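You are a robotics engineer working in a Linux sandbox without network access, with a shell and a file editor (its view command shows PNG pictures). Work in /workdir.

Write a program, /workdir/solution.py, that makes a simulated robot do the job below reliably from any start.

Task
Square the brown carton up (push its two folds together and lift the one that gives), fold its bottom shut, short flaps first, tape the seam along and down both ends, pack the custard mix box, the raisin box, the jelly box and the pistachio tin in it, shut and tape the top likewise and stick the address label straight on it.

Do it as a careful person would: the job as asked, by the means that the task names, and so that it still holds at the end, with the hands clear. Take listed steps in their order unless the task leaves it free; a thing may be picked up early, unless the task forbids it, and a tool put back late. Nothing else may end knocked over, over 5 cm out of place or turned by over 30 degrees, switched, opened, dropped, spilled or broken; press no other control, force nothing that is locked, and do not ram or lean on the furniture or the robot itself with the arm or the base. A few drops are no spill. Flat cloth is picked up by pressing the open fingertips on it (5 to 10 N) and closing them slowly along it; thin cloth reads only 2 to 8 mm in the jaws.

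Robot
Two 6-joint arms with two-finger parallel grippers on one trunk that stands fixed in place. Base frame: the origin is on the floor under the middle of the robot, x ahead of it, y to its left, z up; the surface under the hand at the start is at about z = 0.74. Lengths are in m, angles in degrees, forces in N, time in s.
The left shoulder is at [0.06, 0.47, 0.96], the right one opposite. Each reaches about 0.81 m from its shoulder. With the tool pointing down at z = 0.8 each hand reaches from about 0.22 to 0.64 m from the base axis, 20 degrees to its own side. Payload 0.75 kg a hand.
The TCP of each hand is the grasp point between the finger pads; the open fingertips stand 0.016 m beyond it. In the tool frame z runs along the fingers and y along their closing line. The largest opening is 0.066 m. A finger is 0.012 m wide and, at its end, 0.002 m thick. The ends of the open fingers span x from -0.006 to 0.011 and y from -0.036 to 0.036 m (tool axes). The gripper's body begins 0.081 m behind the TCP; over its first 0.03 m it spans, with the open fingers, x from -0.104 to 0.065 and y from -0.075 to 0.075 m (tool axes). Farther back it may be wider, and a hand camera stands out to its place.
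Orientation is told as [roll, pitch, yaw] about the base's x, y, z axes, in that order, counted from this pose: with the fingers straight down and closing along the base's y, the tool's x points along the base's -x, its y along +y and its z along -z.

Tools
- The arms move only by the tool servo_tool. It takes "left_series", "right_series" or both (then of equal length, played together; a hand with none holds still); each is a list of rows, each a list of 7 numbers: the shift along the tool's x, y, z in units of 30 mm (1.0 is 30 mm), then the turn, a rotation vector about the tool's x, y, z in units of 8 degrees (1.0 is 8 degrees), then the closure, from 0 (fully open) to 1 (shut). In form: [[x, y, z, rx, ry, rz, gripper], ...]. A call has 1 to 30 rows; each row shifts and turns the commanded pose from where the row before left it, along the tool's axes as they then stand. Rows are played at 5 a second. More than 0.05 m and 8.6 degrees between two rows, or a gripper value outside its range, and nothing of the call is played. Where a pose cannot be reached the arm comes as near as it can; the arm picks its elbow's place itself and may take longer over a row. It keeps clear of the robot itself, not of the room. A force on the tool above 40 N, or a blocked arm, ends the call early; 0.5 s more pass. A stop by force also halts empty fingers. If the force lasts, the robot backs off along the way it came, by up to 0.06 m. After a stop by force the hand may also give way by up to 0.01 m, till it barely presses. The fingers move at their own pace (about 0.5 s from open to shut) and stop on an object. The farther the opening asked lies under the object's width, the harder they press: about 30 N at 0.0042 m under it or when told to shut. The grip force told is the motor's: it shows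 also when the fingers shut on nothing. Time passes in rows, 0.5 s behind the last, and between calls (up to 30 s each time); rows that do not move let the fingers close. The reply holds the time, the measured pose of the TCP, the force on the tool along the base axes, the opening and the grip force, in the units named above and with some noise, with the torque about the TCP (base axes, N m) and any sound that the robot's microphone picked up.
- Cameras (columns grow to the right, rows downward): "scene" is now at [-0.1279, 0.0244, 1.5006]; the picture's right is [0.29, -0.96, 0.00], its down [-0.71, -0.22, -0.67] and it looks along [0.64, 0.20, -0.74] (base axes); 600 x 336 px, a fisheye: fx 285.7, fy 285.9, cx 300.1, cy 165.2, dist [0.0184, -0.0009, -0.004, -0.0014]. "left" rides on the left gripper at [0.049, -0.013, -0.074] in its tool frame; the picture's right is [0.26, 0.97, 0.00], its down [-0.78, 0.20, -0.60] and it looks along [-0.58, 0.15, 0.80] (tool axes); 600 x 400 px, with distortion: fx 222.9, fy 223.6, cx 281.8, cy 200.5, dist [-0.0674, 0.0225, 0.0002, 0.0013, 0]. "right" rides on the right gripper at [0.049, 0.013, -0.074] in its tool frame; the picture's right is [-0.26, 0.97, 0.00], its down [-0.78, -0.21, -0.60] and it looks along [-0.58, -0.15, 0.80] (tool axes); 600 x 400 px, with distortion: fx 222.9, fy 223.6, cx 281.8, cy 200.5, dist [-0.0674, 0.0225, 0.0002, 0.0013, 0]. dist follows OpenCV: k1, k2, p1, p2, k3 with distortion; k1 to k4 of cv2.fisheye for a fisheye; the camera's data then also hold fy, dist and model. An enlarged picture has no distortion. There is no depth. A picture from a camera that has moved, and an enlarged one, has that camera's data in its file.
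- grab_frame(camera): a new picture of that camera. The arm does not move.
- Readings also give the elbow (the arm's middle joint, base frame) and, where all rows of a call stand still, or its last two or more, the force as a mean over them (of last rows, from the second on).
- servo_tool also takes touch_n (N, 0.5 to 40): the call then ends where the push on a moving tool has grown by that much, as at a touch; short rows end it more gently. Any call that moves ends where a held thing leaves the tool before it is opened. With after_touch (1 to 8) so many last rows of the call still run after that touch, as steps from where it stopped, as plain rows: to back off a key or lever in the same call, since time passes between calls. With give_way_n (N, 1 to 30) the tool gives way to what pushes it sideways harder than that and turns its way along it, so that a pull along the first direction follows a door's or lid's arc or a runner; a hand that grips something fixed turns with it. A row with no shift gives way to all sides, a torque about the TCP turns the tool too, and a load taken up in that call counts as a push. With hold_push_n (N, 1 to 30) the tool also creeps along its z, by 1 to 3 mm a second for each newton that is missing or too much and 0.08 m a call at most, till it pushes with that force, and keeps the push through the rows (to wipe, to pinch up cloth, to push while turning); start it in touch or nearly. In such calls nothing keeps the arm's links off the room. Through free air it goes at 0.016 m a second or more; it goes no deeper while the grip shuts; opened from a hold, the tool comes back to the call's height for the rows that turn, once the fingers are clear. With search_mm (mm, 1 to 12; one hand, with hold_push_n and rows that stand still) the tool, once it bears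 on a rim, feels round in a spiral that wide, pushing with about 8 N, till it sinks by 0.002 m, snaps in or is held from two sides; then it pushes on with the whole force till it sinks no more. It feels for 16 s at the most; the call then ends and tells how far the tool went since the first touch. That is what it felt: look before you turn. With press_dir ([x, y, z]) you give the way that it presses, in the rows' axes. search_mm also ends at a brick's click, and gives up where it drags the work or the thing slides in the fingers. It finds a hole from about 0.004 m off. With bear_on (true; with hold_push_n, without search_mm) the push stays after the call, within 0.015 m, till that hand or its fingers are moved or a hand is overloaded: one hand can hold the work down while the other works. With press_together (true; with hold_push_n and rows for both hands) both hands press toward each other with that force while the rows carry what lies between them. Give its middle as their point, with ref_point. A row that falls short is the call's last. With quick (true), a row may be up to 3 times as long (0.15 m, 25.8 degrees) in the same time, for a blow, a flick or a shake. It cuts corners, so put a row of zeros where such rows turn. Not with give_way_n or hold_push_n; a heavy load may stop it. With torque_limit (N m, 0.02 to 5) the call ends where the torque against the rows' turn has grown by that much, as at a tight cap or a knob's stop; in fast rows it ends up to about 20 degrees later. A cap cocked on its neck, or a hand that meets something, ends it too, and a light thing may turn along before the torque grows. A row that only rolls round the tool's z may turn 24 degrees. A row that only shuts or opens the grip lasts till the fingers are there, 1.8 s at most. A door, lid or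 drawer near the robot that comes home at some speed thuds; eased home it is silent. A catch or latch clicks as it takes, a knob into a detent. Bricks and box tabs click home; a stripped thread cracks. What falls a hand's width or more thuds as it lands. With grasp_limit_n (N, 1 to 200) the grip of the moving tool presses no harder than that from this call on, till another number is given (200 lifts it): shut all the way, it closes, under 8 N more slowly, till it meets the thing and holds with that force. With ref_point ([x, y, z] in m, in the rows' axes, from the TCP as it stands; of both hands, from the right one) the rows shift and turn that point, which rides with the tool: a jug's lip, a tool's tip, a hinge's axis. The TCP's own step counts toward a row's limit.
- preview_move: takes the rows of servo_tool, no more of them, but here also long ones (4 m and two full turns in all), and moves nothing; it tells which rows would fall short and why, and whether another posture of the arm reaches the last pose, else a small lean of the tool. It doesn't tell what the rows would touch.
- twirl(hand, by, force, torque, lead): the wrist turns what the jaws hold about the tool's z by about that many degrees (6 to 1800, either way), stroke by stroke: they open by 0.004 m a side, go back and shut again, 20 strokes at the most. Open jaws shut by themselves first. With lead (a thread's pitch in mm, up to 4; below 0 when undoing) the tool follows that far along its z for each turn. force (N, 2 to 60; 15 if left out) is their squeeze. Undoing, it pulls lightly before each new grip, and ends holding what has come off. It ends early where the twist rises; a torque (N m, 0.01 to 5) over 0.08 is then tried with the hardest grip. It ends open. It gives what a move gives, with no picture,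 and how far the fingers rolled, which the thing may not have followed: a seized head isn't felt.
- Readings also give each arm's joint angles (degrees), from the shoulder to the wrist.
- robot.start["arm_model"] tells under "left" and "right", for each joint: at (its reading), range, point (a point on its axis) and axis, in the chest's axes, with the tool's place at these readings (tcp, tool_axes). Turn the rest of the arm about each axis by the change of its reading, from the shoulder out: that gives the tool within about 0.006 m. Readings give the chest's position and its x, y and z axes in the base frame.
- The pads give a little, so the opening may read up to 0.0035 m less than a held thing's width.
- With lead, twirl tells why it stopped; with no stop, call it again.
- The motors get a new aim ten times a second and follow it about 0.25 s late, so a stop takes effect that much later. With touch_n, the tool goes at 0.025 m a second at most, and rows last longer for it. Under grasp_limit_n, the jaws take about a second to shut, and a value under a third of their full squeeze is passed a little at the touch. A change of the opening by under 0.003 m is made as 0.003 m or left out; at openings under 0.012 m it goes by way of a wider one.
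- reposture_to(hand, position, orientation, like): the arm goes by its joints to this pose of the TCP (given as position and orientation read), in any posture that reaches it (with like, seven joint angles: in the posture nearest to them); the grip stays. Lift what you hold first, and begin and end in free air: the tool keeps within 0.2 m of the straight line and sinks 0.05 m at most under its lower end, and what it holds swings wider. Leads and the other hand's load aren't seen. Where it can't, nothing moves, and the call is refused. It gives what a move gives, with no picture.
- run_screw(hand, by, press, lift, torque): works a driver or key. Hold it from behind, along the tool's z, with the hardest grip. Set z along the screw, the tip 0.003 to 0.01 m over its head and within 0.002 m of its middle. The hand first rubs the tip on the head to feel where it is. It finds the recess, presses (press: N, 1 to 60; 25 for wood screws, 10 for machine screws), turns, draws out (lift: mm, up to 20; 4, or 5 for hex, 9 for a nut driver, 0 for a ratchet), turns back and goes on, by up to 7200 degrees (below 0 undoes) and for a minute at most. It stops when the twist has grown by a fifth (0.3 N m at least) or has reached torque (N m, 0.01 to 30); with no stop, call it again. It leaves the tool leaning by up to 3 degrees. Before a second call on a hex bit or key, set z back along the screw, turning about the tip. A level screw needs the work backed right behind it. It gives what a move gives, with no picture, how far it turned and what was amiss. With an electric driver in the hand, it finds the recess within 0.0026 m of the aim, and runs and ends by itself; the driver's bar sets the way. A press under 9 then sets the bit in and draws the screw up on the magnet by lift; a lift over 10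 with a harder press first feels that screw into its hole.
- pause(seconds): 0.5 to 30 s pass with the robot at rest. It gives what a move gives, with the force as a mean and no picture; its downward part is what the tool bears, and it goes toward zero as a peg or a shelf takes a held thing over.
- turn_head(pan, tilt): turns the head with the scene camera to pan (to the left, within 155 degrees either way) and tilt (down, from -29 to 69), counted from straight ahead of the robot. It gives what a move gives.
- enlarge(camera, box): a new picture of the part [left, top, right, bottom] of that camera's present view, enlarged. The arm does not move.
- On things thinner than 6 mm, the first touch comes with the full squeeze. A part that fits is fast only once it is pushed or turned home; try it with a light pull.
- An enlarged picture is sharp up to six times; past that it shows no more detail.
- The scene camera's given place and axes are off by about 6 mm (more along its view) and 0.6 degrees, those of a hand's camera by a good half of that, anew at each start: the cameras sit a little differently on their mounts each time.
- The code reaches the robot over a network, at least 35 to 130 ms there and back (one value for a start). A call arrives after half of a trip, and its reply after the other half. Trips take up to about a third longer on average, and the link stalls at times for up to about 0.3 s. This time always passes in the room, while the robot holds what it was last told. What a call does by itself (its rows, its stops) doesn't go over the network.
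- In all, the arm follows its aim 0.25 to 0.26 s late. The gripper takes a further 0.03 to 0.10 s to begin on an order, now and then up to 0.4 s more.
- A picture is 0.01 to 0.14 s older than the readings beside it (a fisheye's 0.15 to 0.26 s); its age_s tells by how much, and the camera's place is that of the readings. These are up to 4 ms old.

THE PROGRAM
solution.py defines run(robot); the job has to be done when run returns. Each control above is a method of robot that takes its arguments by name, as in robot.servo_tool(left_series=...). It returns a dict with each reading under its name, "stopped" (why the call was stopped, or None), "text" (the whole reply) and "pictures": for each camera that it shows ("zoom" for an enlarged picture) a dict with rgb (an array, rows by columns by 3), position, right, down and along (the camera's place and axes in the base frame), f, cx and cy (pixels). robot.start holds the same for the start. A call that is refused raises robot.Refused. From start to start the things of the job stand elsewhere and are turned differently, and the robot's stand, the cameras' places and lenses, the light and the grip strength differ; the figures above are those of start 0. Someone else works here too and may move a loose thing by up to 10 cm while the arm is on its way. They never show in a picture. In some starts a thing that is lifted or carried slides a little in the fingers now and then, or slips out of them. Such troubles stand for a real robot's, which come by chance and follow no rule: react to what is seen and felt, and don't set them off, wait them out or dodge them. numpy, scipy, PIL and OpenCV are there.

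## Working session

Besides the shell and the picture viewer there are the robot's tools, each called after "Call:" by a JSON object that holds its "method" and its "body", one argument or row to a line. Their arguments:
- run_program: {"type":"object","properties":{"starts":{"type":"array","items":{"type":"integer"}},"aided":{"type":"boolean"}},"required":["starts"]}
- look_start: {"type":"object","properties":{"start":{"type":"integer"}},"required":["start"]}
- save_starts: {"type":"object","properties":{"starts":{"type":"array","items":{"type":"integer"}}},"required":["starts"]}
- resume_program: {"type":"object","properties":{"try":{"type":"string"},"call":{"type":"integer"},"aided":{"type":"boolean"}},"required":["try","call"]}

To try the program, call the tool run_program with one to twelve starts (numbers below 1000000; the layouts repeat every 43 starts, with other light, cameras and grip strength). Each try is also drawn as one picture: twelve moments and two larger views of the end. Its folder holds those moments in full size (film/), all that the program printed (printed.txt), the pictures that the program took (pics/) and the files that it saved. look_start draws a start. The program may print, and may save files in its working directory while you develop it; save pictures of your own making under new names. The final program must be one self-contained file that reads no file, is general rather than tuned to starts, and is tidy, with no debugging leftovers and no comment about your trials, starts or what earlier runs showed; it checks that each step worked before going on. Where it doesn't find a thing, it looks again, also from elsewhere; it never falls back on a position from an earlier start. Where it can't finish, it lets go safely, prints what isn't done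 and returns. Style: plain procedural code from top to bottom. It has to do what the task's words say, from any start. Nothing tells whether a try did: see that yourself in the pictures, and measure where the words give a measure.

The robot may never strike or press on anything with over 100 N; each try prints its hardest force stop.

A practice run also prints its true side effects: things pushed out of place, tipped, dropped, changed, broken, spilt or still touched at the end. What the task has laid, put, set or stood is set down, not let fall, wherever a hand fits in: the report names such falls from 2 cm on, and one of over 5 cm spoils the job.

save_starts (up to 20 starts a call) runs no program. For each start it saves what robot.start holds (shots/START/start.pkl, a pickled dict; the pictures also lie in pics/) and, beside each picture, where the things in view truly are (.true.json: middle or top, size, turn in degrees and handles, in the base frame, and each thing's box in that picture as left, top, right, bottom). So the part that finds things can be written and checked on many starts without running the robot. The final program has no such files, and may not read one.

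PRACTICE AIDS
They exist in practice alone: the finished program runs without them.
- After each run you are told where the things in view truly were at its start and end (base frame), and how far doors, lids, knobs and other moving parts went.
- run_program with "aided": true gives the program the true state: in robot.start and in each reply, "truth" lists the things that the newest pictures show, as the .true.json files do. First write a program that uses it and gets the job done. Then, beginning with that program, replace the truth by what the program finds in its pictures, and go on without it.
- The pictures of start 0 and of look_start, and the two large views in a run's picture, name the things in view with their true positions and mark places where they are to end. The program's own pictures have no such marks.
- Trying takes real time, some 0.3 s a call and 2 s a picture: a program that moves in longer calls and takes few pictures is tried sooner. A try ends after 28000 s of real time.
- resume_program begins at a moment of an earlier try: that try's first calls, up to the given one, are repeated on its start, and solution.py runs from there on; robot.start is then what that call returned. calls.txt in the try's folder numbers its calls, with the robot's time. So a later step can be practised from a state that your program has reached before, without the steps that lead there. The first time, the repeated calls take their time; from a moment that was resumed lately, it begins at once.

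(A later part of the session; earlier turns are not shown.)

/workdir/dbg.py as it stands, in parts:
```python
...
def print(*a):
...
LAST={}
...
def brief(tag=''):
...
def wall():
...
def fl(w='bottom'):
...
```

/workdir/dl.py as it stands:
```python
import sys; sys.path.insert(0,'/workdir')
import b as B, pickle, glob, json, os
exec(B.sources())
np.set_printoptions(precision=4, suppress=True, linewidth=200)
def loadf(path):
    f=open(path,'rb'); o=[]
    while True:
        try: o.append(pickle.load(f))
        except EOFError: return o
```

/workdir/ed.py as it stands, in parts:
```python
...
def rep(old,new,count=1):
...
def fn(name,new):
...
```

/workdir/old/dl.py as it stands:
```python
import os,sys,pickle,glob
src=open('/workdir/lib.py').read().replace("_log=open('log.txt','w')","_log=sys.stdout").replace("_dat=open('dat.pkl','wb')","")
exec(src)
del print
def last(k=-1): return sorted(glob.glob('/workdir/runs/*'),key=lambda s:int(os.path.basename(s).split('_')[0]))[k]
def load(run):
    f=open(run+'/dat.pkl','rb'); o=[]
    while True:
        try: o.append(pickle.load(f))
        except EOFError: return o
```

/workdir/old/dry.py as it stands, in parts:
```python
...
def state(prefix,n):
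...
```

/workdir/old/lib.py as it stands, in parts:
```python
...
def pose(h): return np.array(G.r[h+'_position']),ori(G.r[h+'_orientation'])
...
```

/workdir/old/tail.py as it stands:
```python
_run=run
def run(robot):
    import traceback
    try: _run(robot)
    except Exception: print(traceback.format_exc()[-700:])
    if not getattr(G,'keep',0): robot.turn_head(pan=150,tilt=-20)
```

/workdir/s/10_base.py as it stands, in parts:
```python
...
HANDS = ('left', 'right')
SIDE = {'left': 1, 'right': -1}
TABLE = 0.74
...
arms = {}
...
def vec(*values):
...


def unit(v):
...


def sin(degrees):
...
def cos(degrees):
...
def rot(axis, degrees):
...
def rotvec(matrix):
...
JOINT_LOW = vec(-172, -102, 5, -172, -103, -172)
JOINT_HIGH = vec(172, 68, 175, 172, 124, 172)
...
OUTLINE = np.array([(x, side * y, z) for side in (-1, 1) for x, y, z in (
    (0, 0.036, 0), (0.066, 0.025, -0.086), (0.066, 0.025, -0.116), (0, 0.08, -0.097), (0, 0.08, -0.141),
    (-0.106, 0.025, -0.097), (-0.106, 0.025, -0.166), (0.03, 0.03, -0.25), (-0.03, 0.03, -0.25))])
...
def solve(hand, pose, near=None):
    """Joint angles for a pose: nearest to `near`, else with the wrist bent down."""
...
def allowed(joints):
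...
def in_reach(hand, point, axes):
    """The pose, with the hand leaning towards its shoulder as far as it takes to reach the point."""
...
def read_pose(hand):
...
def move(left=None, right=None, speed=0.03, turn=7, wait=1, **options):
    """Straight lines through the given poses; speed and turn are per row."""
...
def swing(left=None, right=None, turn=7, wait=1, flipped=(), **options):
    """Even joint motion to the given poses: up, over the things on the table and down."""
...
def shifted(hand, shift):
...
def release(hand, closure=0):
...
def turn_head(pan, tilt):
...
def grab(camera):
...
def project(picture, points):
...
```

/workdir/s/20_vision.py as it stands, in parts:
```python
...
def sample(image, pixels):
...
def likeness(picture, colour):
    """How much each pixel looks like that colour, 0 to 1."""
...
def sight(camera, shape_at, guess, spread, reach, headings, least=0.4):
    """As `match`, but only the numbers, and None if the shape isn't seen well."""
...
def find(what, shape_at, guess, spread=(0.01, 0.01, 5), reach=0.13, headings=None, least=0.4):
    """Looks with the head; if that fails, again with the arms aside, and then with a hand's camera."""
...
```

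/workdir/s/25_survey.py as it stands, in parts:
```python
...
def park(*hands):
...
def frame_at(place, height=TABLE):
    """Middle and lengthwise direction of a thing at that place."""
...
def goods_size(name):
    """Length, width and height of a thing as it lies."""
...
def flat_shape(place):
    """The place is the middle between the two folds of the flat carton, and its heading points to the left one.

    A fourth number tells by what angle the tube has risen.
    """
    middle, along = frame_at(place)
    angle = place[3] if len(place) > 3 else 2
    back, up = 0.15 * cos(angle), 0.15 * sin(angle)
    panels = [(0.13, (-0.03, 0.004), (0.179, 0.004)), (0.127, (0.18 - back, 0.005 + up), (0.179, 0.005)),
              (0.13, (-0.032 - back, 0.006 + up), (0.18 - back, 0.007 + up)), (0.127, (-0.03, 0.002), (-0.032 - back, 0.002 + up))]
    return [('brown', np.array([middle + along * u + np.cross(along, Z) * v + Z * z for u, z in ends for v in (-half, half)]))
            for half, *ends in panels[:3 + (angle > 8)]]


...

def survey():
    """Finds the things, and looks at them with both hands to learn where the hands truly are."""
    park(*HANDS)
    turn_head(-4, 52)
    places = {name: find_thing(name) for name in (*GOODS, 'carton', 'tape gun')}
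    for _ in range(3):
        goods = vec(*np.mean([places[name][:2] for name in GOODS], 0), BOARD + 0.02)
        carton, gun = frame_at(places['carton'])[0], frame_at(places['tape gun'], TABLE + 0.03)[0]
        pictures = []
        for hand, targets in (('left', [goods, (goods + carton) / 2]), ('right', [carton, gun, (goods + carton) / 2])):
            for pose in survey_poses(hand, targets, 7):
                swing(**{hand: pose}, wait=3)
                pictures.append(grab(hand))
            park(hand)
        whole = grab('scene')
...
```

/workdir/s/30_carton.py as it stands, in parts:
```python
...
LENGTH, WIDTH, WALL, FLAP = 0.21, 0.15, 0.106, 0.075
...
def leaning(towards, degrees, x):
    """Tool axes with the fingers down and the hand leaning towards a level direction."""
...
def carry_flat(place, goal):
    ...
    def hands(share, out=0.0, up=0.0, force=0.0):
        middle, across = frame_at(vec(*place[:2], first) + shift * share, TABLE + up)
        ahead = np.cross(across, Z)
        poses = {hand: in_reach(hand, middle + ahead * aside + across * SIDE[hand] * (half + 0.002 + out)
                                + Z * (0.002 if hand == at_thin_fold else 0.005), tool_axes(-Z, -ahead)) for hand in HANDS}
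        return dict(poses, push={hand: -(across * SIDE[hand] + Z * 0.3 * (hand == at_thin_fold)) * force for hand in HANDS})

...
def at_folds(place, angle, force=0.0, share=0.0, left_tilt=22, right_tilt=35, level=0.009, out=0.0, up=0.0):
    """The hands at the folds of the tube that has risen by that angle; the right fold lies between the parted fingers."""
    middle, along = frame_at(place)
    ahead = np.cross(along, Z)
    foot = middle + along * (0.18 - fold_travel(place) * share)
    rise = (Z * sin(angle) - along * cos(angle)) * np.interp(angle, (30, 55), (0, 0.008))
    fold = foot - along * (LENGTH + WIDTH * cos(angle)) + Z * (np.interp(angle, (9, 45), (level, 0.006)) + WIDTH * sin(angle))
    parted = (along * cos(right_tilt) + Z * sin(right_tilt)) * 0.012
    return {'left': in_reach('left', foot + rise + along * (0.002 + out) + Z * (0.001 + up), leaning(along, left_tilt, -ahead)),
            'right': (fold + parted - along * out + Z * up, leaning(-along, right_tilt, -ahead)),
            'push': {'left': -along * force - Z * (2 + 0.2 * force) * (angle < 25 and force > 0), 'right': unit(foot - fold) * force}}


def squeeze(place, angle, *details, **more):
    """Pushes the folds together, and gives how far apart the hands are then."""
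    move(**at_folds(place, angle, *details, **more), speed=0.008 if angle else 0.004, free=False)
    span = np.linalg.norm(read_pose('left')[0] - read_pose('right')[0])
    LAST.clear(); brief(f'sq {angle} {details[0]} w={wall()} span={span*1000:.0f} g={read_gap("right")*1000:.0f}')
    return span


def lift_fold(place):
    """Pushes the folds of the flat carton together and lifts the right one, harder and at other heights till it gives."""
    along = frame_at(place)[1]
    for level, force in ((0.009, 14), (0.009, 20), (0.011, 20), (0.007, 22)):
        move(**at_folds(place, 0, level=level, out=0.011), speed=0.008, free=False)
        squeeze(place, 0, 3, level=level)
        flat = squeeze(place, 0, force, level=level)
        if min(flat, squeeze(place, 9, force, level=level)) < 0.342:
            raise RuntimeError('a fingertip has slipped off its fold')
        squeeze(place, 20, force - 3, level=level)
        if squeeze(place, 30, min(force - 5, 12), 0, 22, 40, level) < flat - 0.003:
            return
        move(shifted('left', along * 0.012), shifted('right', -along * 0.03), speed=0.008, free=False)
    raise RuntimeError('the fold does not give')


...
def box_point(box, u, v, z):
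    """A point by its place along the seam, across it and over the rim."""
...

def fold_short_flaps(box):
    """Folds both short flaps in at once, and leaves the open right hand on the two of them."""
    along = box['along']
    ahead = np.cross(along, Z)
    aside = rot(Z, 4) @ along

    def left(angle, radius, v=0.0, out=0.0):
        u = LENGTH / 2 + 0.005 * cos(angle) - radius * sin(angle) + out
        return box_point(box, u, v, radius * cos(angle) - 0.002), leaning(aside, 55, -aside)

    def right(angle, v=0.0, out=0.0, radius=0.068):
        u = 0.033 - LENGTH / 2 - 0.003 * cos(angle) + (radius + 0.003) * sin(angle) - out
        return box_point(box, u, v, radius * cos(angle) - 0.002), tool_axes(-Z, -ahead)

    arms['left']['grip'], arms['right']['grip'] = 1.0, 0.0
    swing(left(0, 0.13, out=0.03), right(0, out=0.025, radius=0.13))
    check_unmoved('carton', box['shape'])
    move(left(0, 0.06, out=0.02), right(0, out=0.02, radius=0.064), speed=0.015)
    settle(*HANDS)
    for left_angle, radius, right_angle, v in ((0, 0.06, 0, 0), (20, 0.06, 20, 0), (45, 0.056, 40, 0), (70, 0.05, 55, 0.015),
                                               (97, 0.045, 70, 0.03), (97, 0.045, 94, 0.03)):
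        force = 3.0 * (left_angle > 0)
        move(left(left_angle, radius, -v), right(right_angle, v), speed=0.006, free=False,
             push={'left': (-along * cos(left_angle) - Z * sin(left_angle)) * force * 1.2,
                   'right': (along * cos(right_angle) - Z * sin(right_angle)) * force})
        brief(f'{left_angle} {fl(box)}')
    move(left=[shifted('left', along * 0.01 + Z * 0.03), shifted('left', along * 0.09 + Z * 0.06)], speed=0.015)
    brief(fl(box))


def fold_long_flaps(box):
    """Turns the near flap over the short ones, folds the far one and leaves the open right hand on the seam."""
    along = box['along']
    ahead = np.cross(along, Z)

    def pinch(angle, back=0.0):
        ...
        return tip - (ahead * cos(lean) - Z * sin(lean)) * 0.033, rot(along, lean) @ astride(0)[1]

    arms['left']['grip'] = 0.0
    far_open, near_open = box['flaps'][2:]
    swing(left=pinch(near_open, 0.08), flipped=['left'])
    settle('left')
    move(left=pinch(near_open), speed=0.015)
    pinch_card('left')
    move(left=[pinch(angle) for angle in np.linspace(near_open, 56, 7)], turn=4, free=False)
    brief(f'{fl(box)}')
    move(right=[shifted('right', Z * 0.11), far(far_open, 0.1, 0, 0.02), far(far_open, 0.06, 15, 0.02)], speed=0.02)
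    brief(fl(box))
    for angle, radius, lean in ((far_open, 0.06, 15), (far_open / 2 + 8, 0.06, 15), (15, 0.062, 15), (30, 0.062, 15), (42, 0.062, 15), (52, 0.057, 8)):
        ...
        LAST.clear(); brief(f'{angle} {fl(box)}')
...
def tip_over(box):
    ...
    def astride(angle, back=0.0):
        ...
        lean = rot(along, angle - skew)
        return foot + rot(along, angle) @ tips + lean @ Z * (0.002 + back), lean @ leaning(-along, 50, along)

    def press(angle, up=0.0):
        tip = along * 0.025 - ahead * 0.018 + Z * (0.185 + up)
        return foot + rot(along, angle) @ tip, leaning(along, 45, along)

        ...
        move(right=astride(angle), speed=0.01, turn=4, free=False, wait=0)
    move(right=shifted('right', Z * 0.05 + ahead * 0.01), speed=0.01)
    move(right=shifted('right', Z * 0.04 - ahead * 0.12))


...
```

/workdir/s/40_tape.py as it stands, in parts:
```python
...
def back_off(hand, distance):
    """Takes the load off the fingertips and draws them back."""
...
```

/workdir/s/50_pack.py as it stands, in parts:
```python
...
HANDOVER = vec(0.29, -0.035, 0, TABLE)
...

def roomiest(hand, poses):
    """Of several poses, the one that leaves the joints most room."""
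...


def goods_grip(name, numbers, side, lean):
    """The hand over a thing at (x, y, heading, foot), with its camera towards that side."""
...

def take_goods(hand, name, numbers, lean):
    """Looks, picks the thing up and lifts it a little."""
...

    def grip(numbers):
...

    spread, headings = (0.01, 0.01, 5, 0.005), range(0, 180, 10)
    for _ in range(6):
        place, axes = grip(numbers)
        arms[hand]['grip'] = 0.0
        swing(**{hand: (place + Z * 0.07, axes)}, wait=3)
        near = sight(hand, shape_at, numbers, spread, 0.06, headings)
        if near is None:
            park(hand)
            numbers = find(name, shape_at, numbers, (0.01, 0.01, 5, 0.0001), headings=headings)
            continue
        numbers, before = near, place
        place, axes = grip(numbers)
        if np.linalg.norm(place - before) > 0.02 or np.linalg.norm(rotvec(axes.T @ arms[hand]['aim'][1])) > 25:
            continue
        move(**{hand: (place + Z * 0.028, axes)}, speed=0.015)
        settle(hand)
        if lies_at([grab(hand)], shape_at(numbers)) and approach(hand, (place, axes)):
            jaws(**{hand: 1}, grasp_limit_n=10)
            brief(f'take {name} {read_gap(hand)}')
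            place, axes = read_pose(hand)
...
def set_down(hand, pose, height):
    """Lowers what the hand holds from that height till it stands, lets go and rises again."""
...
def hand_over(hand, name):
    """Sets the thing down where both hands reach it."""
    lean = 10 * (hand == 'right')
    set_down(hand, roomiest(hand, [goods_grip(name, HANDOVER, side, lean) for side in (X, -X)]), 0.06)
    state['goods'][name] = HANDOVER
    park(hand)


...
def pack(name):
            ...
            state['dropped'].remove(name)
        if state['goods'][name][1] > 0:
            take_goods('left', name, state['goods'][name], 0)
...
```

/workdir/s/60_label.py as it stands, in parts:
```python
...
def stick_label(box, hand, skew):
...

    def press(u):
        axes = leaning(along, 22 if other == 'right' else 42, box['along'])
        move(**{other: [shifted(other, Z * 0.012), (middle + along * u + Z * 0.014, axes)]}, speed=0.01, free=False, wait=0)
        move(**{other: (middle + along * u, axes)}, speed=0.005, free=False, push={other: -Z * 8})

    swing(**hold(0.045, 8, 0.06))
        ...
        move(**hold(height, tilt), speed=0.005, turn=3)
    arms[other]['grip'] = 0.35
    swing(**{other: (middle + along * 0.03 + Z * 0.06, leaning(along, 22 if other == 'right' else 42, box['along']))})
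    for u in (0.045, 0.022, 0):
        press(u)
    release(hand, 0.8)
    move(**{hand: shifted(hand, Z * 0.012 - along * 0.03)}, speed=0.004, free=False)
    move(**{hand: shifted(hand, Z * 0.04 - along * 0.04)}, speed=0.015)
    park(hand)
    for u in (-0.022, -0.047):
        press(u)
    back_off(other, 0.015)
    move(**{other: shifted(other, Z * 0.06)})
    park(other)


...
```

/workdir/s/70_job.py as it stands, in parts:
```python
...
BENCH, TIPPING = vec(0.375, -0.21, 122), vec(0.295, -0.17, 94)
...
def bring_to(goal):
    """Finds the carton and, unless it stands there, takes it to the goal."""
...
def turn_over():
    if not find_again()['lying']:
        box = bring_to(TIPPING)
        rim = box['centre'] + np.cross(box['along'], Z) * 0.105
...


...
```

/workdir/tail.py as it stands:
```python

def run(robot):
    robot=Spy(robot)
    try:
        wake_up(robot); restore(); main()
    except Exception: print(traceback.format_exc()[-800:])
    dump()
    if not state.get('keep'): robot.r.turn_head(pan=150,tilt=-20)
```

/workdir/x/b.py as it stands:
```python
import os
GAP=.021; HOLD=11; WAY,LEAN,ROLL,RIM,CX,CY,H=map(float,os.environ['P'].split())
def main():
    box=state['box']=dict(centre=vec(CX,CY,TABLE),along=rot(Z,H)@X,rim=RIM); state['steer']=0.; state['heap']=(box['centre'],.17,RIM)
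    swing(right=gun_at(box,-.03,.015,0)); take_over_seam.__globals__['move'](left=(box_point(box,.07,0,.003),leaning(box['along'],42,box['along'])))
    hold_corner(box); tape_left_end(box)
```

View /workdir/v/m.png

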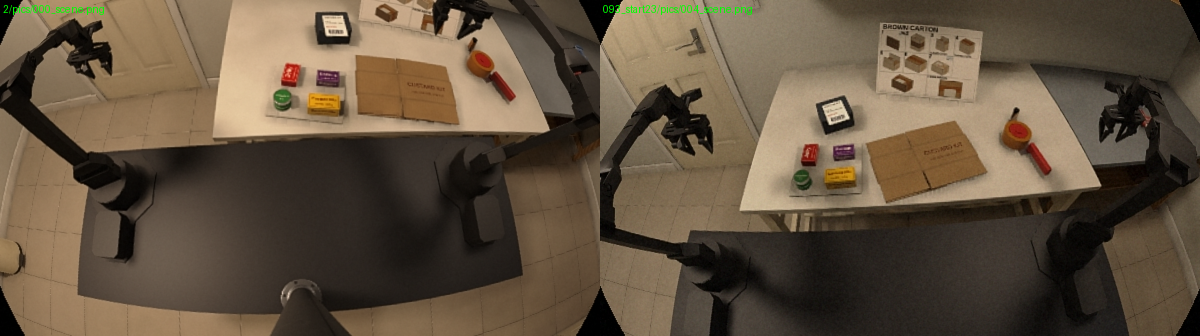

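```bash
cd /workdir && rm -rf old/s_093 && cp -r s old/s_093 && cat > /tmp/e.py <<'E'
from ed import *
# 1
rep("for half, *ends in panels[:3 + (angle > 8)]]","for half, *ends in panels[:len(place)]]")
# 2
rep("""'push': {'left': -along * force - Z * (2 + 0.2 * force) * (angle < 25 and force > 0), 'right': unit(foot - fold) * force}}""",
"""'push': {'left': -along * min(force, 15) - Z * (2 + 0.17 * force) * (angle < 25 and up == 0),
                     'right': unit(foot - fold) * force}}""")
fn('squeeze','''
def squeeze(place, angle, *details, **more):
    """Pushes the folds together, and gives how far apart the hands are then."""
    move(**at_folds(place, angle, *details, **more), speed=0.008 if angle else 0.004, free=False)
    span = np.linalg.norm(read_pose('left')[0] - read_pose('right')[0])
    LAST.clear(); brief(f'sq {angle} {details[0]} w={wall()} span={span*1000:.0f}/{np.linalg.norm(arms["left"]["aim"][0] - arms["right"]["aim"][0])*1000:.0f}')
    if angle < 50 and details[0] > 5 and span < np.linalg.norm(arms['left']['aim'][0] - arms['right']['aim'][0]) - 0.014:
        raise RuntimeError('a fingertip has slipped off its fold')
    return span
''')
rep("def squeeze(place, angle, *details, **more):","def squeeze(place, angle, force, *details, **more):")
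rep("move(**at_folds(place, angle, *details, **more), speed","move(**at_folds(place, angle, force, *details, **more), speed")
rep("{details[0]}","{force}"); rep("details[0] > 5","force > 5")
fn('lift_fold','''
def lift_fold(place):
    """Pushes the folds of the flat carton together and lifts the right one, harder and at other heights till it gives."""
    along = frame_at(place)[1]
    for level, force in ((0.008, 20), (0.01, 22), (0.007, 24)):
        move(**at_folds(place, 0, level=level, out=0.011), speed=0.008, free=False)
        squeeze(place, 0, 3, level=level)
        flat = squeeze(place, 0, force, level=level)
        squeeze(place, 9, force, level=level)
        squeeze(place, 20, force - 3, level=level)
        if squeeze(place, 30, 12, 0, 22, 40, level) < flat - 0.003:
            return
        move(shifted('left', along * 0.012), shifted('right', -along * 0.03), speed=0.008, free=False)
    raise RuntimeError('the fold does not give')
''')
rep("""        return dict(poses, push={hand: -(across * SIDE[hand] + Z * 0.3 * (hand == at_thin_fold)) * force for hand in HANDS})""",
"""        return dict(poses, push={hand: -across * SIDE[hand] * force - Z * 2.5 * (hand == at_thin_fold and up == 0) for hand in HANDS})""")
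# 3
rep("""def fold_short_flaps(box):""",'''def gap_offset(box):
    """How far the gap between the short flaps lies to the left of the right hand, seen by the edge of the flap under it."""
    picture, lengths, widths = grab('right'), np.arange(-0.04, 0, 0.0005), np.arange(-0.035, -0.015, 0.002)
    points = read_pose('right')[0] + box['along'] * lengths[:, None, None] + np.cross(box['along'], Z) * widths[:, None]
    card = sample(np.log(picture['value'] + 0.03) + likeness(picture, 'brown'), project(picture, points)).mean(1)
    fall = -5 * ndimage.gaussian_filter1d(card, 2, order=1, mode='nearest')
    print('  gap', round(lengths[fall.argmax()] * 1000 + 31, 1), round(fall.max(), 2))
    if not fall.max() > 0.4:
        raise RuntimeError('the right short flap has slipped from under the finger')
    return lengths[fall.argmax()] + 0.031


def fold_short_flaps(box):''')
rep("def right(angle, v=0.0, out=0.0, radius=0.068):","def right(angle, v=0.0, out=0.0, radius=0.064):")
rep("right(0, out=0.02, radius=0.064), speed=0.015)","right(0, out=0.02), speed=0.015)")
rep("""        brief(f'{left_angle} {fl(box)}')
""","""        brief(f'{left_angle} {fl(box)}')
    for _ in range(5):
        offset = gap_offset(box)
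        if offset < 0.0015:
            break
        move(right=shifted('right', along * max(0.002, offset - 0.001)), speed=0.004, free=False, push={'right': -Z * 3})
    else:
        raise RuntimeError('the fingers do not reach from one short flap to the other')
""")
rep("""    move(left=[pinch(angle) for angle in np.linspace(near_open, 56, 7)], turn=4, free=False)
""","""    for first, last in ((near_open, 36), (36, 56)):
        move(left=[pinch(angle) for angle in np.linspace(first, last, 5)], turn=4, free=False)
        brief(f'near {last} {fl(box)}')
        if np.linalg.norm(read_pose('left')[0] - arms['left']['aim'][0]) > 0.0095:
            raise RuntimeError('a short flap is in the way of the long one')
""")
rep("""    brief(f'{fl(box)}')
    move(right=[shifted('right', Z * 0.11)""","""    move(right=[shifted('right', Z * 0.11)""")
# 4
rep("""    def press(u):
        axes = leaning(along, 22 if other == 'right' else 42, box['along'])
        move(**{other: [shifted(other, Z * 0.012), (middle + along * u + Z * 0.014, axes)]}, speed=0.01, free=False, wait=0)
        move(**{other: (middle + along * u, axes)}, speed=0.005, free=False, push={other: -Z * 8})
""","""    def over(u, up):
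        return in_reach(other, middle + along * u + Z * up, leaning(along, 22 if other == 'right' else 42, box['along']))
""")
rep("""    arms[other]['grip'] = 0.35
    swing(**{other: (middle + along * 0.03 + Z * 0.06, leaning(along, 22 if other == 'right' else 42, box['along']))})
    for u in (0.045, 0.022, 0):
        press(u)
    release(hand, 0.8)
    move(**{hand: shifted(hand, Z * 0.012 - along * 0.03)}, speed=0.004, free=False)
    move(**{hand: shifted(hand, Z * 0.04 - along * 0.04)}, speed=0.015)
    park(hand)
    for u in (-0.022, -0.047):
        press(u)
    back_off(other, 0.015)
    move(**{other: shifted(other, Z * 0.06)})
    park(other)
""","""    arms[hand]['holds'], arms[other]['grip'] = 'stuck label', 0.35
    swing(**{other: over(0.045, 0.06)})
    for u in (0.045, 0.022, 0, -0.022, -0.047):
        move(**{other: over(u, 0.014)}, speed=0.01, free=False, wait=0)
        move(**{other: over(u, 0)}, speed=0.005, free=False, push={other: -Z * 8})
        if u == 0:
            release(hand, 0.8)
            move(**{hand: shifted(hand, Z * 0.012 - along * 0.03)}, speed=0.004, free=False)
            move(**{hand: shifted(hand, Z * 0.04 - along * 0.04)}, speed=0.015)
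            park(hand)
        move(**{other: over(u, 0.012)}, speed=0.01, free=False, wait=0)
    move(**{other: over(0, 0.07)})
    park(other)
""")
# 5
rep("""def survey():
""",'''def table_edge():
    """How far ahead the table begins."""
    picture, depths = grab('scene'), np.arange(0.4, 0.2, -0.002)
    grid = np.stack(np.meshgrid(depths, np.arange(-0.5, 0.3, 0.01), [TABLE], indexing='ij'), -1)[:, :, 0]
    bright = np.nanpercentile(sample(picture['pale'], project(picture, grid)), 80, axis=1) > 0.65
    return depths[np.cumprod(bright).sum() - 1]


def off_edge(place):
    """The place, moved ahead along the left arm's reach where the table stands far off."""
    return np.append(place[:2] + vec(1, 0.7) * np.clip(state['edge'] - 0.255, 0, 0.07), place[2:])


def survey():
''')
rep("""    turn_head(-4, 52)
""","""    turn_head(-4, 52)
    state['edge'] = table_edge()
    print('edge', state['edge'])
""")
rep("box = bring_to(TIPPING)","box = bring_to(off_edge(TIPPING))")
rep("return foot + rot(along, angle) @ tip, leaning(along, 45, along)","return in_reach('left', foot + rot(along, angle) @ tip, leaning(along, 45, along))")
E
PYTHONPATH=.:$PYTHONPATH python3 /tmp/e.py; cat dry.py | head -70; cat x/d.py
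```

```text
"""dry.py [truthRUN N]: run solution.py on an ideal robot from /tmp/from.pkl or start 19"""
import sys,os,pickle,builtins,traceback,json,glob,numpy as np
import b as B
if os.path.exists('/tmp/from.pkl'): d=pickle.load(open('/tmp/from.pkl','rb')); st,tr=d[2],dict(d[3]); sent={h:d[1][h]['sent'] for h in d[1]}
else:
    st=pickle.load(open('/workdir/shots/19/start.pkl','rb')); tr={t['name']:t for t in json.load(open('/workdir/shots/19/pics/000_scene.true.json'))['things']}; sent=None
if len(sys.argv)>2: tr.update([x for x in B.load(sys.argv[1]) if x[0]<=int(sys.argv[2])][-1][3])
src=open('/workdir/solution.py').read().replace("open('log.txt','w')","open('/tmp/dry.log','w')").replace("open('dat.pkl','wb')","open('/dev/null','wb')")
L={'DRY':1}; exec(src,L); globals().update({k:L[k] for k in 'vec solve chain Rotation HANDS rot X Y Z DOWN TIP'.split()})
L['JOINT_LAG']*=0
BOX={'rail':((-.022,-.075,-.141),(.022,.075,-.097)),'mount':((-.106,-.025,-.166),(0,.025,-.097)),'cam':((0,-.012,-.116),(.066,.012,-.086)),'motor':((-.03,-.03,-.246),(.03,.03,-.141)),'fing':((-.02,-.04,-.097),(.02,.04,-.056))}
GR={n:np.stack(np.meshgrid(*[np.linspace(x,y,max(2,int((y-x)/.02)+1)) for x,y in zip(a,b)]),-1).reshape(-1,3) for n,(a,b) in BOX.items()}
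A=np.radians(np.arange(0,360,20)); GUN=np.array([(x,y,z) for z in(-.029,0,.029) for x,y in [(-.105+.055*np.cos(a),.058+.055*np.sin(a)) for a in A]+[(.012*np.cos(a),.012*np.sin(a)) for a in A[::3]]+[(-x,.033+d) for x in np.arange(.16,.3,.02) for d in(-.012,.012)]+[(-x,-.012+x*.19) for x in np.arange(.02,.16,.02)]])
GR['tip']=np.array([(0,0,-z) for z in(0,.02,.04)])
def cloud(h,q):
    (p,R),_,pt=chain(h,q); P=[];N=[]
    for n,g in GR.items():
        g=g+(vec(0,-.013 if h=='left' else .013,0) if n=='cam' else 0); P.append(p+g@R.T); N+=[n]*len(g)
    for k in np.linspace(0,1,8):
        for o in np.vstack([np.eye(3),-np.eye(3)])*.03: P.append([pt[2]+(pt[3]-pt[2])*k+o]); N.append('arm')
    if h=='right' and L['arms'][h]['point'].any():
        m,A=L['held_gun'](L['state']['gun']); g=m+(GUN+L['ROLLER'])@A.T; P.append(p+g@R.T); N+=['gun']*len(g)
    return np.vstack(P),N
class Mock:
    Refused=KeyError
    def __init__(s):
        s.r=dict(st); s.r['truth']=list(tr.values()); s.r['stopped']=None; s.r['text']=''; s.r['heard']='rip rip snap'; s.start=dict(s.r); s.n=0
        s.q={h:np.delete(st[h+'_joint angles'],2) for h in HANDS}
        s.P={h:(vec(*st[h+'_position']),Rotation.from_euler('xyz',st[h+'_orientation'],degrees=True).as_matrix()@DOWN) for h in HANDS}
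        if sent: s.P={h:(p-R[:,2]*TIP,R) for h,(p,R) in sent.items()}
    def out(s):
        s.n+=1
        for h in HANDS:
            s.r[h+'_position']=list(s.P[h][0]); s.r[h+'_orientation']=list(Rotation.from_matrix(s.P[h][1]@DOWN).as_euler('xyz',degrees=True)); s.r[h+'_joint angles']=list(np.insert(s.q[h],2,0)); s.r[h+'_force']=[0,0,0]
            s.r[h+'_finger_gap']=L.get('GAP',.004) if L['arms'][h]['grip']>.9 else .066
        pic=dict(rgb=np.zeros((336,600,3),np.uint8),position=vec(-.13,0,1.5),right=-Y,down=vec(-.8,0,-.6),along=vec(.6,0,-.8),f=285,cx=300,cy=165)
        return {**s.r,'pictures':{k:pic for k in('scene','left','right','zoom')}}
    def servo_tool(s,left_series=None,right_series=None,**kw):
        S={h:x for h,x in(('left',left_series),('right',right_series)) if x}; gap=(9,);low={h:(9,) for h in HANDS}; w={h:999 for h in HANDS}; jump=0; plat=''; near=(9,)
        for i in range(len(next(iter(S.values())))):
            for h,x in S.items():
                r=x[i]; p,R=s.P[h]; assert np.linalg.norm(r[:3])*.03<=.05 and np.linalg.norm(r[3:6])*8<=8.6,r
                p,R=s.P[h]=(p+R@vec(*r[:3])*.03,R@Rotation.from_rotvec(np.radians(vec(*r[3:6])*8)).as_matrix()); q=solve(h,(p+R[:,2]*TIP,R),s.q[h]); jump=max(jump,np.abs(q-s.q[h]).max()); s.q[h]=q; w[h]=min(w[h],abs(q[4]))
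            C={h:cloud(h,s.q[h]) for h in HANDS}
            D=np.linalg.norm(C['left'][0][:,None]-C['right'][0][None],axis=2); a,b=np.unravel_index(D.argmin(),D.shape)
            gap=min(gap,(round(D[a,b],3),C['left'][1][a],C['right'][1][b]))
            for h in S:
                k=C[h][0][:,2].argmin(); low[h]=min(low[h],(round(C[h][0][k,2]-.74,3),C[h][1][k]))
                bx=L['state'].get('box')
                if bx:
                    o=C[h][0]-bx['centre']; dd=np.maximum.reduce([abs(o@bx['along'])-.11,abs(o@np.cross(bx['along'],Z))-.078,o[:,2]-bx['rim']-.004]); dd[[n in('tip','fing') for n in C[h][1]]]=9; k=dd.argmin(); near=min(near,(round(dd[k],3),h,C[h][1][k]))
                if not(h=='right' and 'gun' in C[h][1]):
                    o=C[h][0]; m=(abs(o[:,1]+.45)<.08)&(abs(o[:,0]-.47)<.16)&(o[:,2]<.81)
                    if m.any(): plat+=' ONGUN' if 'ONGUN' not in plat else ''
                if ((C[h][0][:,0]<.195)&(C[h][0][:,2]<.845)).any(): plat=f' PLATFORM {h}'
        m=plat
        if near[0]<(-.024 if near[-1]=='gun' else .012): m+=f' BOX{near}'
        if gap[0]<.025: m+=f' GAP{gap}'
        for h in S:
            if low[h][0]<(.03 if low[h][1] not in('tip','fing') else 0): m+=f' LOW {h}{low[h]}'
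            if w[h]<12: m+=f' SING {h} {w[h]:.0f}'
        if jump>15: m+=f' JUMP {jump:.0f}'
        if m or V: builtins.print(s.n+1,{h[0]:' '.join(str(int(x)) for x in s.q[h]) for h in S},m.replace('np.float64',''))
        return s.out()
    def __getattr__(s,n): return lambda **k: s.out()
def _sight(camera,shape_at,guess,*a): return np.array(guess,float)
L.update(close_up=lambda *a:None,covered=lambda *a:True,lay_ready=lambda:vec(.39,-.15,93),inbox=lambda n:'',lab=lambda:'')
L.update(shot=lambda *a:None,sight=_sight,lies_at=lambda *a:True,measure_gun=lambda:None,gun_note=lambda t:None,grab=lambda c:None,enlarge=lambda *a:None,brief=lambda t='':builtins.print('   -',t[:30]) if V else None)
V=os.environ.get('V')
try:
def main():
    state['places']={'custard mix box':vec(0.2897,0.1955,92.7835),'pistachio tin':vec(0.2895,0.3208,0.),'jelly box':vec(0.4,0.3106,-2.937),'raisin box':vec(0.4003,0.1906,92.9732),'tape gun':vec(0.502,-0.411,-3),'carton':vec(.39,-.15,93)}
    state['goods']={name: np.append(state['places'][name], BOARD) for name in GOODS}
    def g(h):
        import inspect; f=inspect.stack()[1]
        return {'pinch_card':.003,'take_gun':.022}.get(f.function) or GOODS[f.frame.f_locals.get('name','jelly box')][1][1]
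    globals().update(read_gap=g,square_up=lambda p:None,search=lambda *a:[(1,0)],match=lambda c,s,guess,*a:(np.array(guess,float),CALL[0]*0+1+len(guess)*0+NS()))
    park(*HANDS); stages(1)
N_=[0]
def NS(): N_[0]+=1e-6; return N_[0]
```

```bash
cd /workdir && cat > /tmp/e.py <<'E'
from ed import *
fn('roomiest','''
def hits_carton(pose):
    """Whether a hand in this pose would be in the way of the open carton's walls or flaps."""
    box = state['box']
    points = pose[0] + np.vstack([OUTLINE, OUTLINE * (0.5, 0.5, 1)]) @ pose[1].T - box_point(box, 0, 0, 0)
    u, v, z = np.abs(points @ box['along']), np.abs(points @ np.cross(box['along'], Z)), points[:, 2]
    return ((u < 0.109) & (v < 0.078 + 0.45 * np.maximum(z, 0)) & (z < FLAP + 0.005)).any()


def roomiest(hand, poses):
    """Of several poses, one beside the carton that leaves the joints most room."""
    def room(pose):
        joints = solve(hand, pose)
        if not allowed(joints):
            return -999
        return min((joints - JOINT_LOW).min(), (JOINT_HIGH - joints).min(), 40) - abs(joints[5]) / 100 - 50 * hits_carton(pose)
    return max(poses, key=room)
''')
rep('''def take_goods(hand, name, numbers, lean):''','''def draw_clear(name, numbers):
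    """Draws a thing away from the carton with a fingertip on its top, and gives where it should be then."""
    def tips(numbers, up=0.0):
        return in_reach('left', frame_at(numbers, top + up)[0], leaning(along, 42, along))

    along, top = state['box']['along'], numbers[3] + goods_size(name)[2]
    goal = np.append(off_edge(HANDOVER)[:2], numbers[2:])
    park('right')
    arms['left']['grip'] = 1.0
    swing(left=tips(goal, 0.12))
    move(left=tips(numbers, 0.02), speed=0.015)
    for stage in (numbers, goal):
        move(left=tips(stage), speed=0.006, free=False, push={'left': -Z * 5})
        brief('drag ' + str(TR[name]['centre']))
    move(left=tips(goal, 0.08), speed=0.015)
    park('left')
    return goal


def take_goods(hand, name, numbers, lean):''')
rep("""        place, axes = grip(numbers)
        arms[hand]['grip'] = 0.0
        swing(**{hand: (place + Z * 0.07, axes)}, wait=3)
        near = sight(hand, shape_at, numbers, spread, 0.06, headings)
        if near is None:
            park(hand)
            numbers = find(name, shape_at, numbers, (0.01, 0.01, 5, 0.0001), headings=headings)
            continue
        numbers, before = near, place
        place, axes = grip(numbers)
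        if np.linalg.norm(place - before) > 0.02 or np.linalg.norm(rotvec(axes.T @ arms[hand]['aim'][1])) > 25:
            continue
""","""        place, axes = grip(numbers)
        if hits_carton((place, axes)):
            numbers = look_again(draw_clear(name, numbers))
            continue
        arms[hand]['grip'] = 0.0
        swing(**{hand: (place + Z * 0.07, axes)}, wait=3)
        near = sight(hand, shape_at, numbers, spread, 0.06, headings)
        if near is None:
            park(hand)
            numbers = look_again(numbers)
            continue
        numbers, before = near, place
        place, axes = grip(numbers)
        turned = np.linalg.norm(rotvec(axes.T @ arms[hand]['aim'][1]))
        if np.linalg.norm(place - before) > 0.02 or turned > 25 or hits_carton((place, axes)):
            continue
""")
rep("""    spread, headings = (0.01, 0.01, 5, 0.005), range(0, 180, 10)
    for _ in range(6):""","""    def look_again(numbers):
        state['goods'][name] = find(name, shape_at, numbers, (0.01, 0.01, 5, 0.0001), headings=headings)
        return state['goods'][name]

    spread, headings = (0.01, 0.01, 5, 0.005), range(0, 180, 10)
    for _ in range(7):""")
rep("""    lean = 10 * (hand == 'right')
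    set_down(hand, roomiest(hand, [goods_grip(name, HANDOVER, side, lean) for side in (X, -X)]), 0.06)
    state['goods'][name] = HANDOVER
""","""    place, lean = off_edge(HANDOVER), 10 * (hand == 'right')
    set_down(hand, roomiest(hand, [goods_grip(name, place, side, lean) for side in (X, -X)]), 0.06)
    state['goods'][name] = place
""")
rep("if state['goods'][name][1] > 0:","if state['goods'][name][1] > off_edge(HANDOVER)[1] + 0.035:")
E
PYTHONPATH=.:$PYTHONPATH python3 /tmp/e.py
sed -i "s/^def main():/def main():\n    state['edge']=float(__import__('os').environ.get('EDGE',0.2))/; s/globals().update(read_gap=g,/globals().update(gap_offset=lambda b:0,read_gap=g,/" x/d.py
./b.py k,d && python3 dry.py > /tmp/d1.txt; grep -E 'TROUBLE|==' /tmp/dry.log | cut -c1-200|head -20; EDGE=0.307 python3 dry.py > /tmp/d2.txt;  grep -E 'TROUBLE|==' /tmp/dry.log | cut -c1-200 | head -20; wc -l /tmp/d1.txt /tmp/d2.txt; diff <(cut -d' ' -f2- /tmp/d1.txt) <(cut -d' ' -f2- /tmp/d2.txt) | cut -c1-170 | head -30
```

```text
== 1 square the carton up [1] t=0.0
== 2 shut and tape the bottom [2] t=0.0
== 3 turn the carton over [102] t=0.0
== 4 stand the carton open [130] t=0.0
== 5 pack the custard mix box [149] t=0.0
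== 6 pack the pistachio tin [178] t=0.0
== 7 pack the jelly box [208] t=0.0
== 8 pack the raisin box [236] t=0.0
== 9 shut and tape the top [265] t=0.0
== 10 take the label [355] t=0.0
TROUBLE [395] take the label: the label cannot be taken from its feeder take_label:1757<fetch_label:1902<attempt:1939
TROUBLE [446] take the label: the label cannot be taken from its feeder take_label:1757<fetch_label:1902<attempt:1939
TROUBLE [497] take the label: the label cannot be taken from its feeder take_label:1757<fetch_label:1902<attempt:1939
TROUBLE [548] take the label: the label cannot be taken from its feeder take_label:1757<fetch_label:1902<attempt:1939
== 1 square the carton up [1] t=0.0
== 2 shut and tape the bottom [2] t=0.0
== 3 turn the carton over [102] t=0.0
TROUBLE [126] turn the carton over: the right hand cannot reach [ 0.568 -0.133  0.893] commands:212<play:225<move:271<tip_over:1260<turn_over:1885
== 4 stand the carton open [137] t=0.0
== 5 pack the custard mix box [156] t=0.0
== 6 pack the pistachio tin [185] t=0.0
== 7 pack the jelly box [215] t=0.0
== 8 pack the raisin box [243] t=0.0
== 9 shut and tape the top [272] t=0.0
== 10 take the label [362] t=0.0
TROUBLE [402] take the label: the label cannot be taken from its feeder take_label:1757<fetch_label:1902<attempt:1939
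TROUBLE [453] take the label: the label cannot be taken from its feeder take_label:1757<fetch_label:1902<attempt:1939
TROUBLE [504] take the label: the label cannot be taken from its feeder take_label:1757<fetch_label:1902<attempt:1939
TROUBLE [555] take the label: the label cannot be taken from its feeder take_label:1757<fetch_label:1902<attempt:1939
  63 /tmp/d1.txt
  44 /tmp/d2.txt
 107 total
16,17c16,17
< {'l': '56 45 56 30 43 -45', 'r': '36 -13 150 99 30 22'}  BOX((0.008), 'right', 'mount')
< {'r': '38 32 75 0 73 -83'}  JUMP 21
---
> {'l': '50 45 55 34 47 -52', 'r': '35 -2 138 97 30 24'}  BOX((0.008), 'right', 'mount')
> {'r': '38 32 75 0 73 -83'}  JUMP 19
19,22d18
< {'l': '65 53 58 0 68 65'}  BOX((0.011), 'left', 'rail')
< {'l': '65 53 58 0 68 65'}  BOX((0.011), 'left', 'rail')
< {'r': '66 38 87 -11 50 -106'}  PLATFORM right
< {'r': '66 38 87 -11 50 -106'}  PLATFORM right
25,26d20
< {'r': '66 38 87 -11 50 -106'}  PLATFORM right
< {'r': '66 38 87 -11 50 -106'}  PLATFORM right
29,41d22
< {'l': '65 53 58 0 68 65'}  BOX((0.01), 'left', 'rail')
< {'l': '65 54 58 0 66 65'}  BOX((0.008), 'left', 'rail')
< {'l': '65 54 58 0 66 65'}  BOX((0.008), 'left', 'rail')
< {'l': '65 49 56 0 74 65'}  BOX((0.009), 'left', 'rail')
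< {'r': '66 40 87 -12 48 -105'}  PLATFORM right
< {'r': '66 40 87 -12 48 -105'}  PLATFORM right
< {'r': '66 36 87 -11 52 -107'}  PLATFORM right
< {'l': '65 54 58 0 66 65'}  BOX((0.008), 'left', 'rail')
< {'l': '65 54 58 0 66 65'}  BOX((0.008), 'left', 'rail')
< {'l': '65 49 56 0 74 65'}  BOX((0.011), 'left', 'rail')
< {'r': '66 40 87 -12 48 -106'}  PLATFORM right
< {'r': '66 40 87 -12 48 -106'}  PLATFORM right
< {'r': '66 36 87 -11 52 -107'}  PLATFORM right
```

```bash
cd /workdir && cat > /tmp/e.py <<'E'
from ed import *
rep("return foot + rot(along, angle) @ tips + lean @ Z * (0.002 + back), lean @ leaning(-along, 50, along)",
    "return in_reach('right', foot + rot(along, angle) @ tips + lean @ Z * (0.002 + back), lean @ leaning(-along, 50, along))")
rep("""    move(right=shifted('right', Z * 0.05 + ahead * 0.01), speed=0.01)
""","""    move(right=in_reach('right', *shifted('right', Z * 0.05 + ahead * 0.01)), speed=0.01)
""")
E
PYTHONPATH=.:$PYTHONPATH python3 /tmp/e.py; ./b.py k,d && for E in 0.307 0.325; do EDGE=$E python3 dry.py > /tmp/d2.txt;  grep -E 'TROUBLE' /tmp/dry.log | grep -v label | cut -c1-200 | head; done
cat > /tmp/t.py <<'E'
from dl import *
for x,y in ((.295,-.17),(.347,-.134)):
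    c,along=frame_at(vec(x,y,94)); ahead=np.cross(along,Z); foot=c+ahead*.077; o=[]
    for angle in (0,30,60,70,80,90):
        skew = 30 + angle * 0.38
        tips = ahead * (0.033 * cos(skew) - 0.154) + Z * (0.185 - 0.033 * sin(skew)) - along * 0.015
        lean = rot(along, angle - skew); P=foot + rot(along, angle) @ tips, lean @ leaning(-along, 50, along)
        o.append(round(np.linalg.norm(rotvec(in_reach('right',*P)[1]@P[1].T))))
    for angle in (0,24):
        P=foot + rot(along, angle) @ (along * 0.025 - ahead * 0.018 + Z * 0.185), leaning(along, 45, along)
        o.append(round(np.linalg.norm(rotvec(in_reach('left',*P)[1]@P[1].T))))
    print(o)
E
PYTHONPATH=.:$PYTHONPATH python3 /tmp/t.py
```

```text
[0, 0, 0, 0, 0, 0, 0, 2]
[0, 0, 0, 0, 1, 10, 0, 4]
```

```bash
cd /workdir && ./b.py k,a
```

```text
(no output)
```

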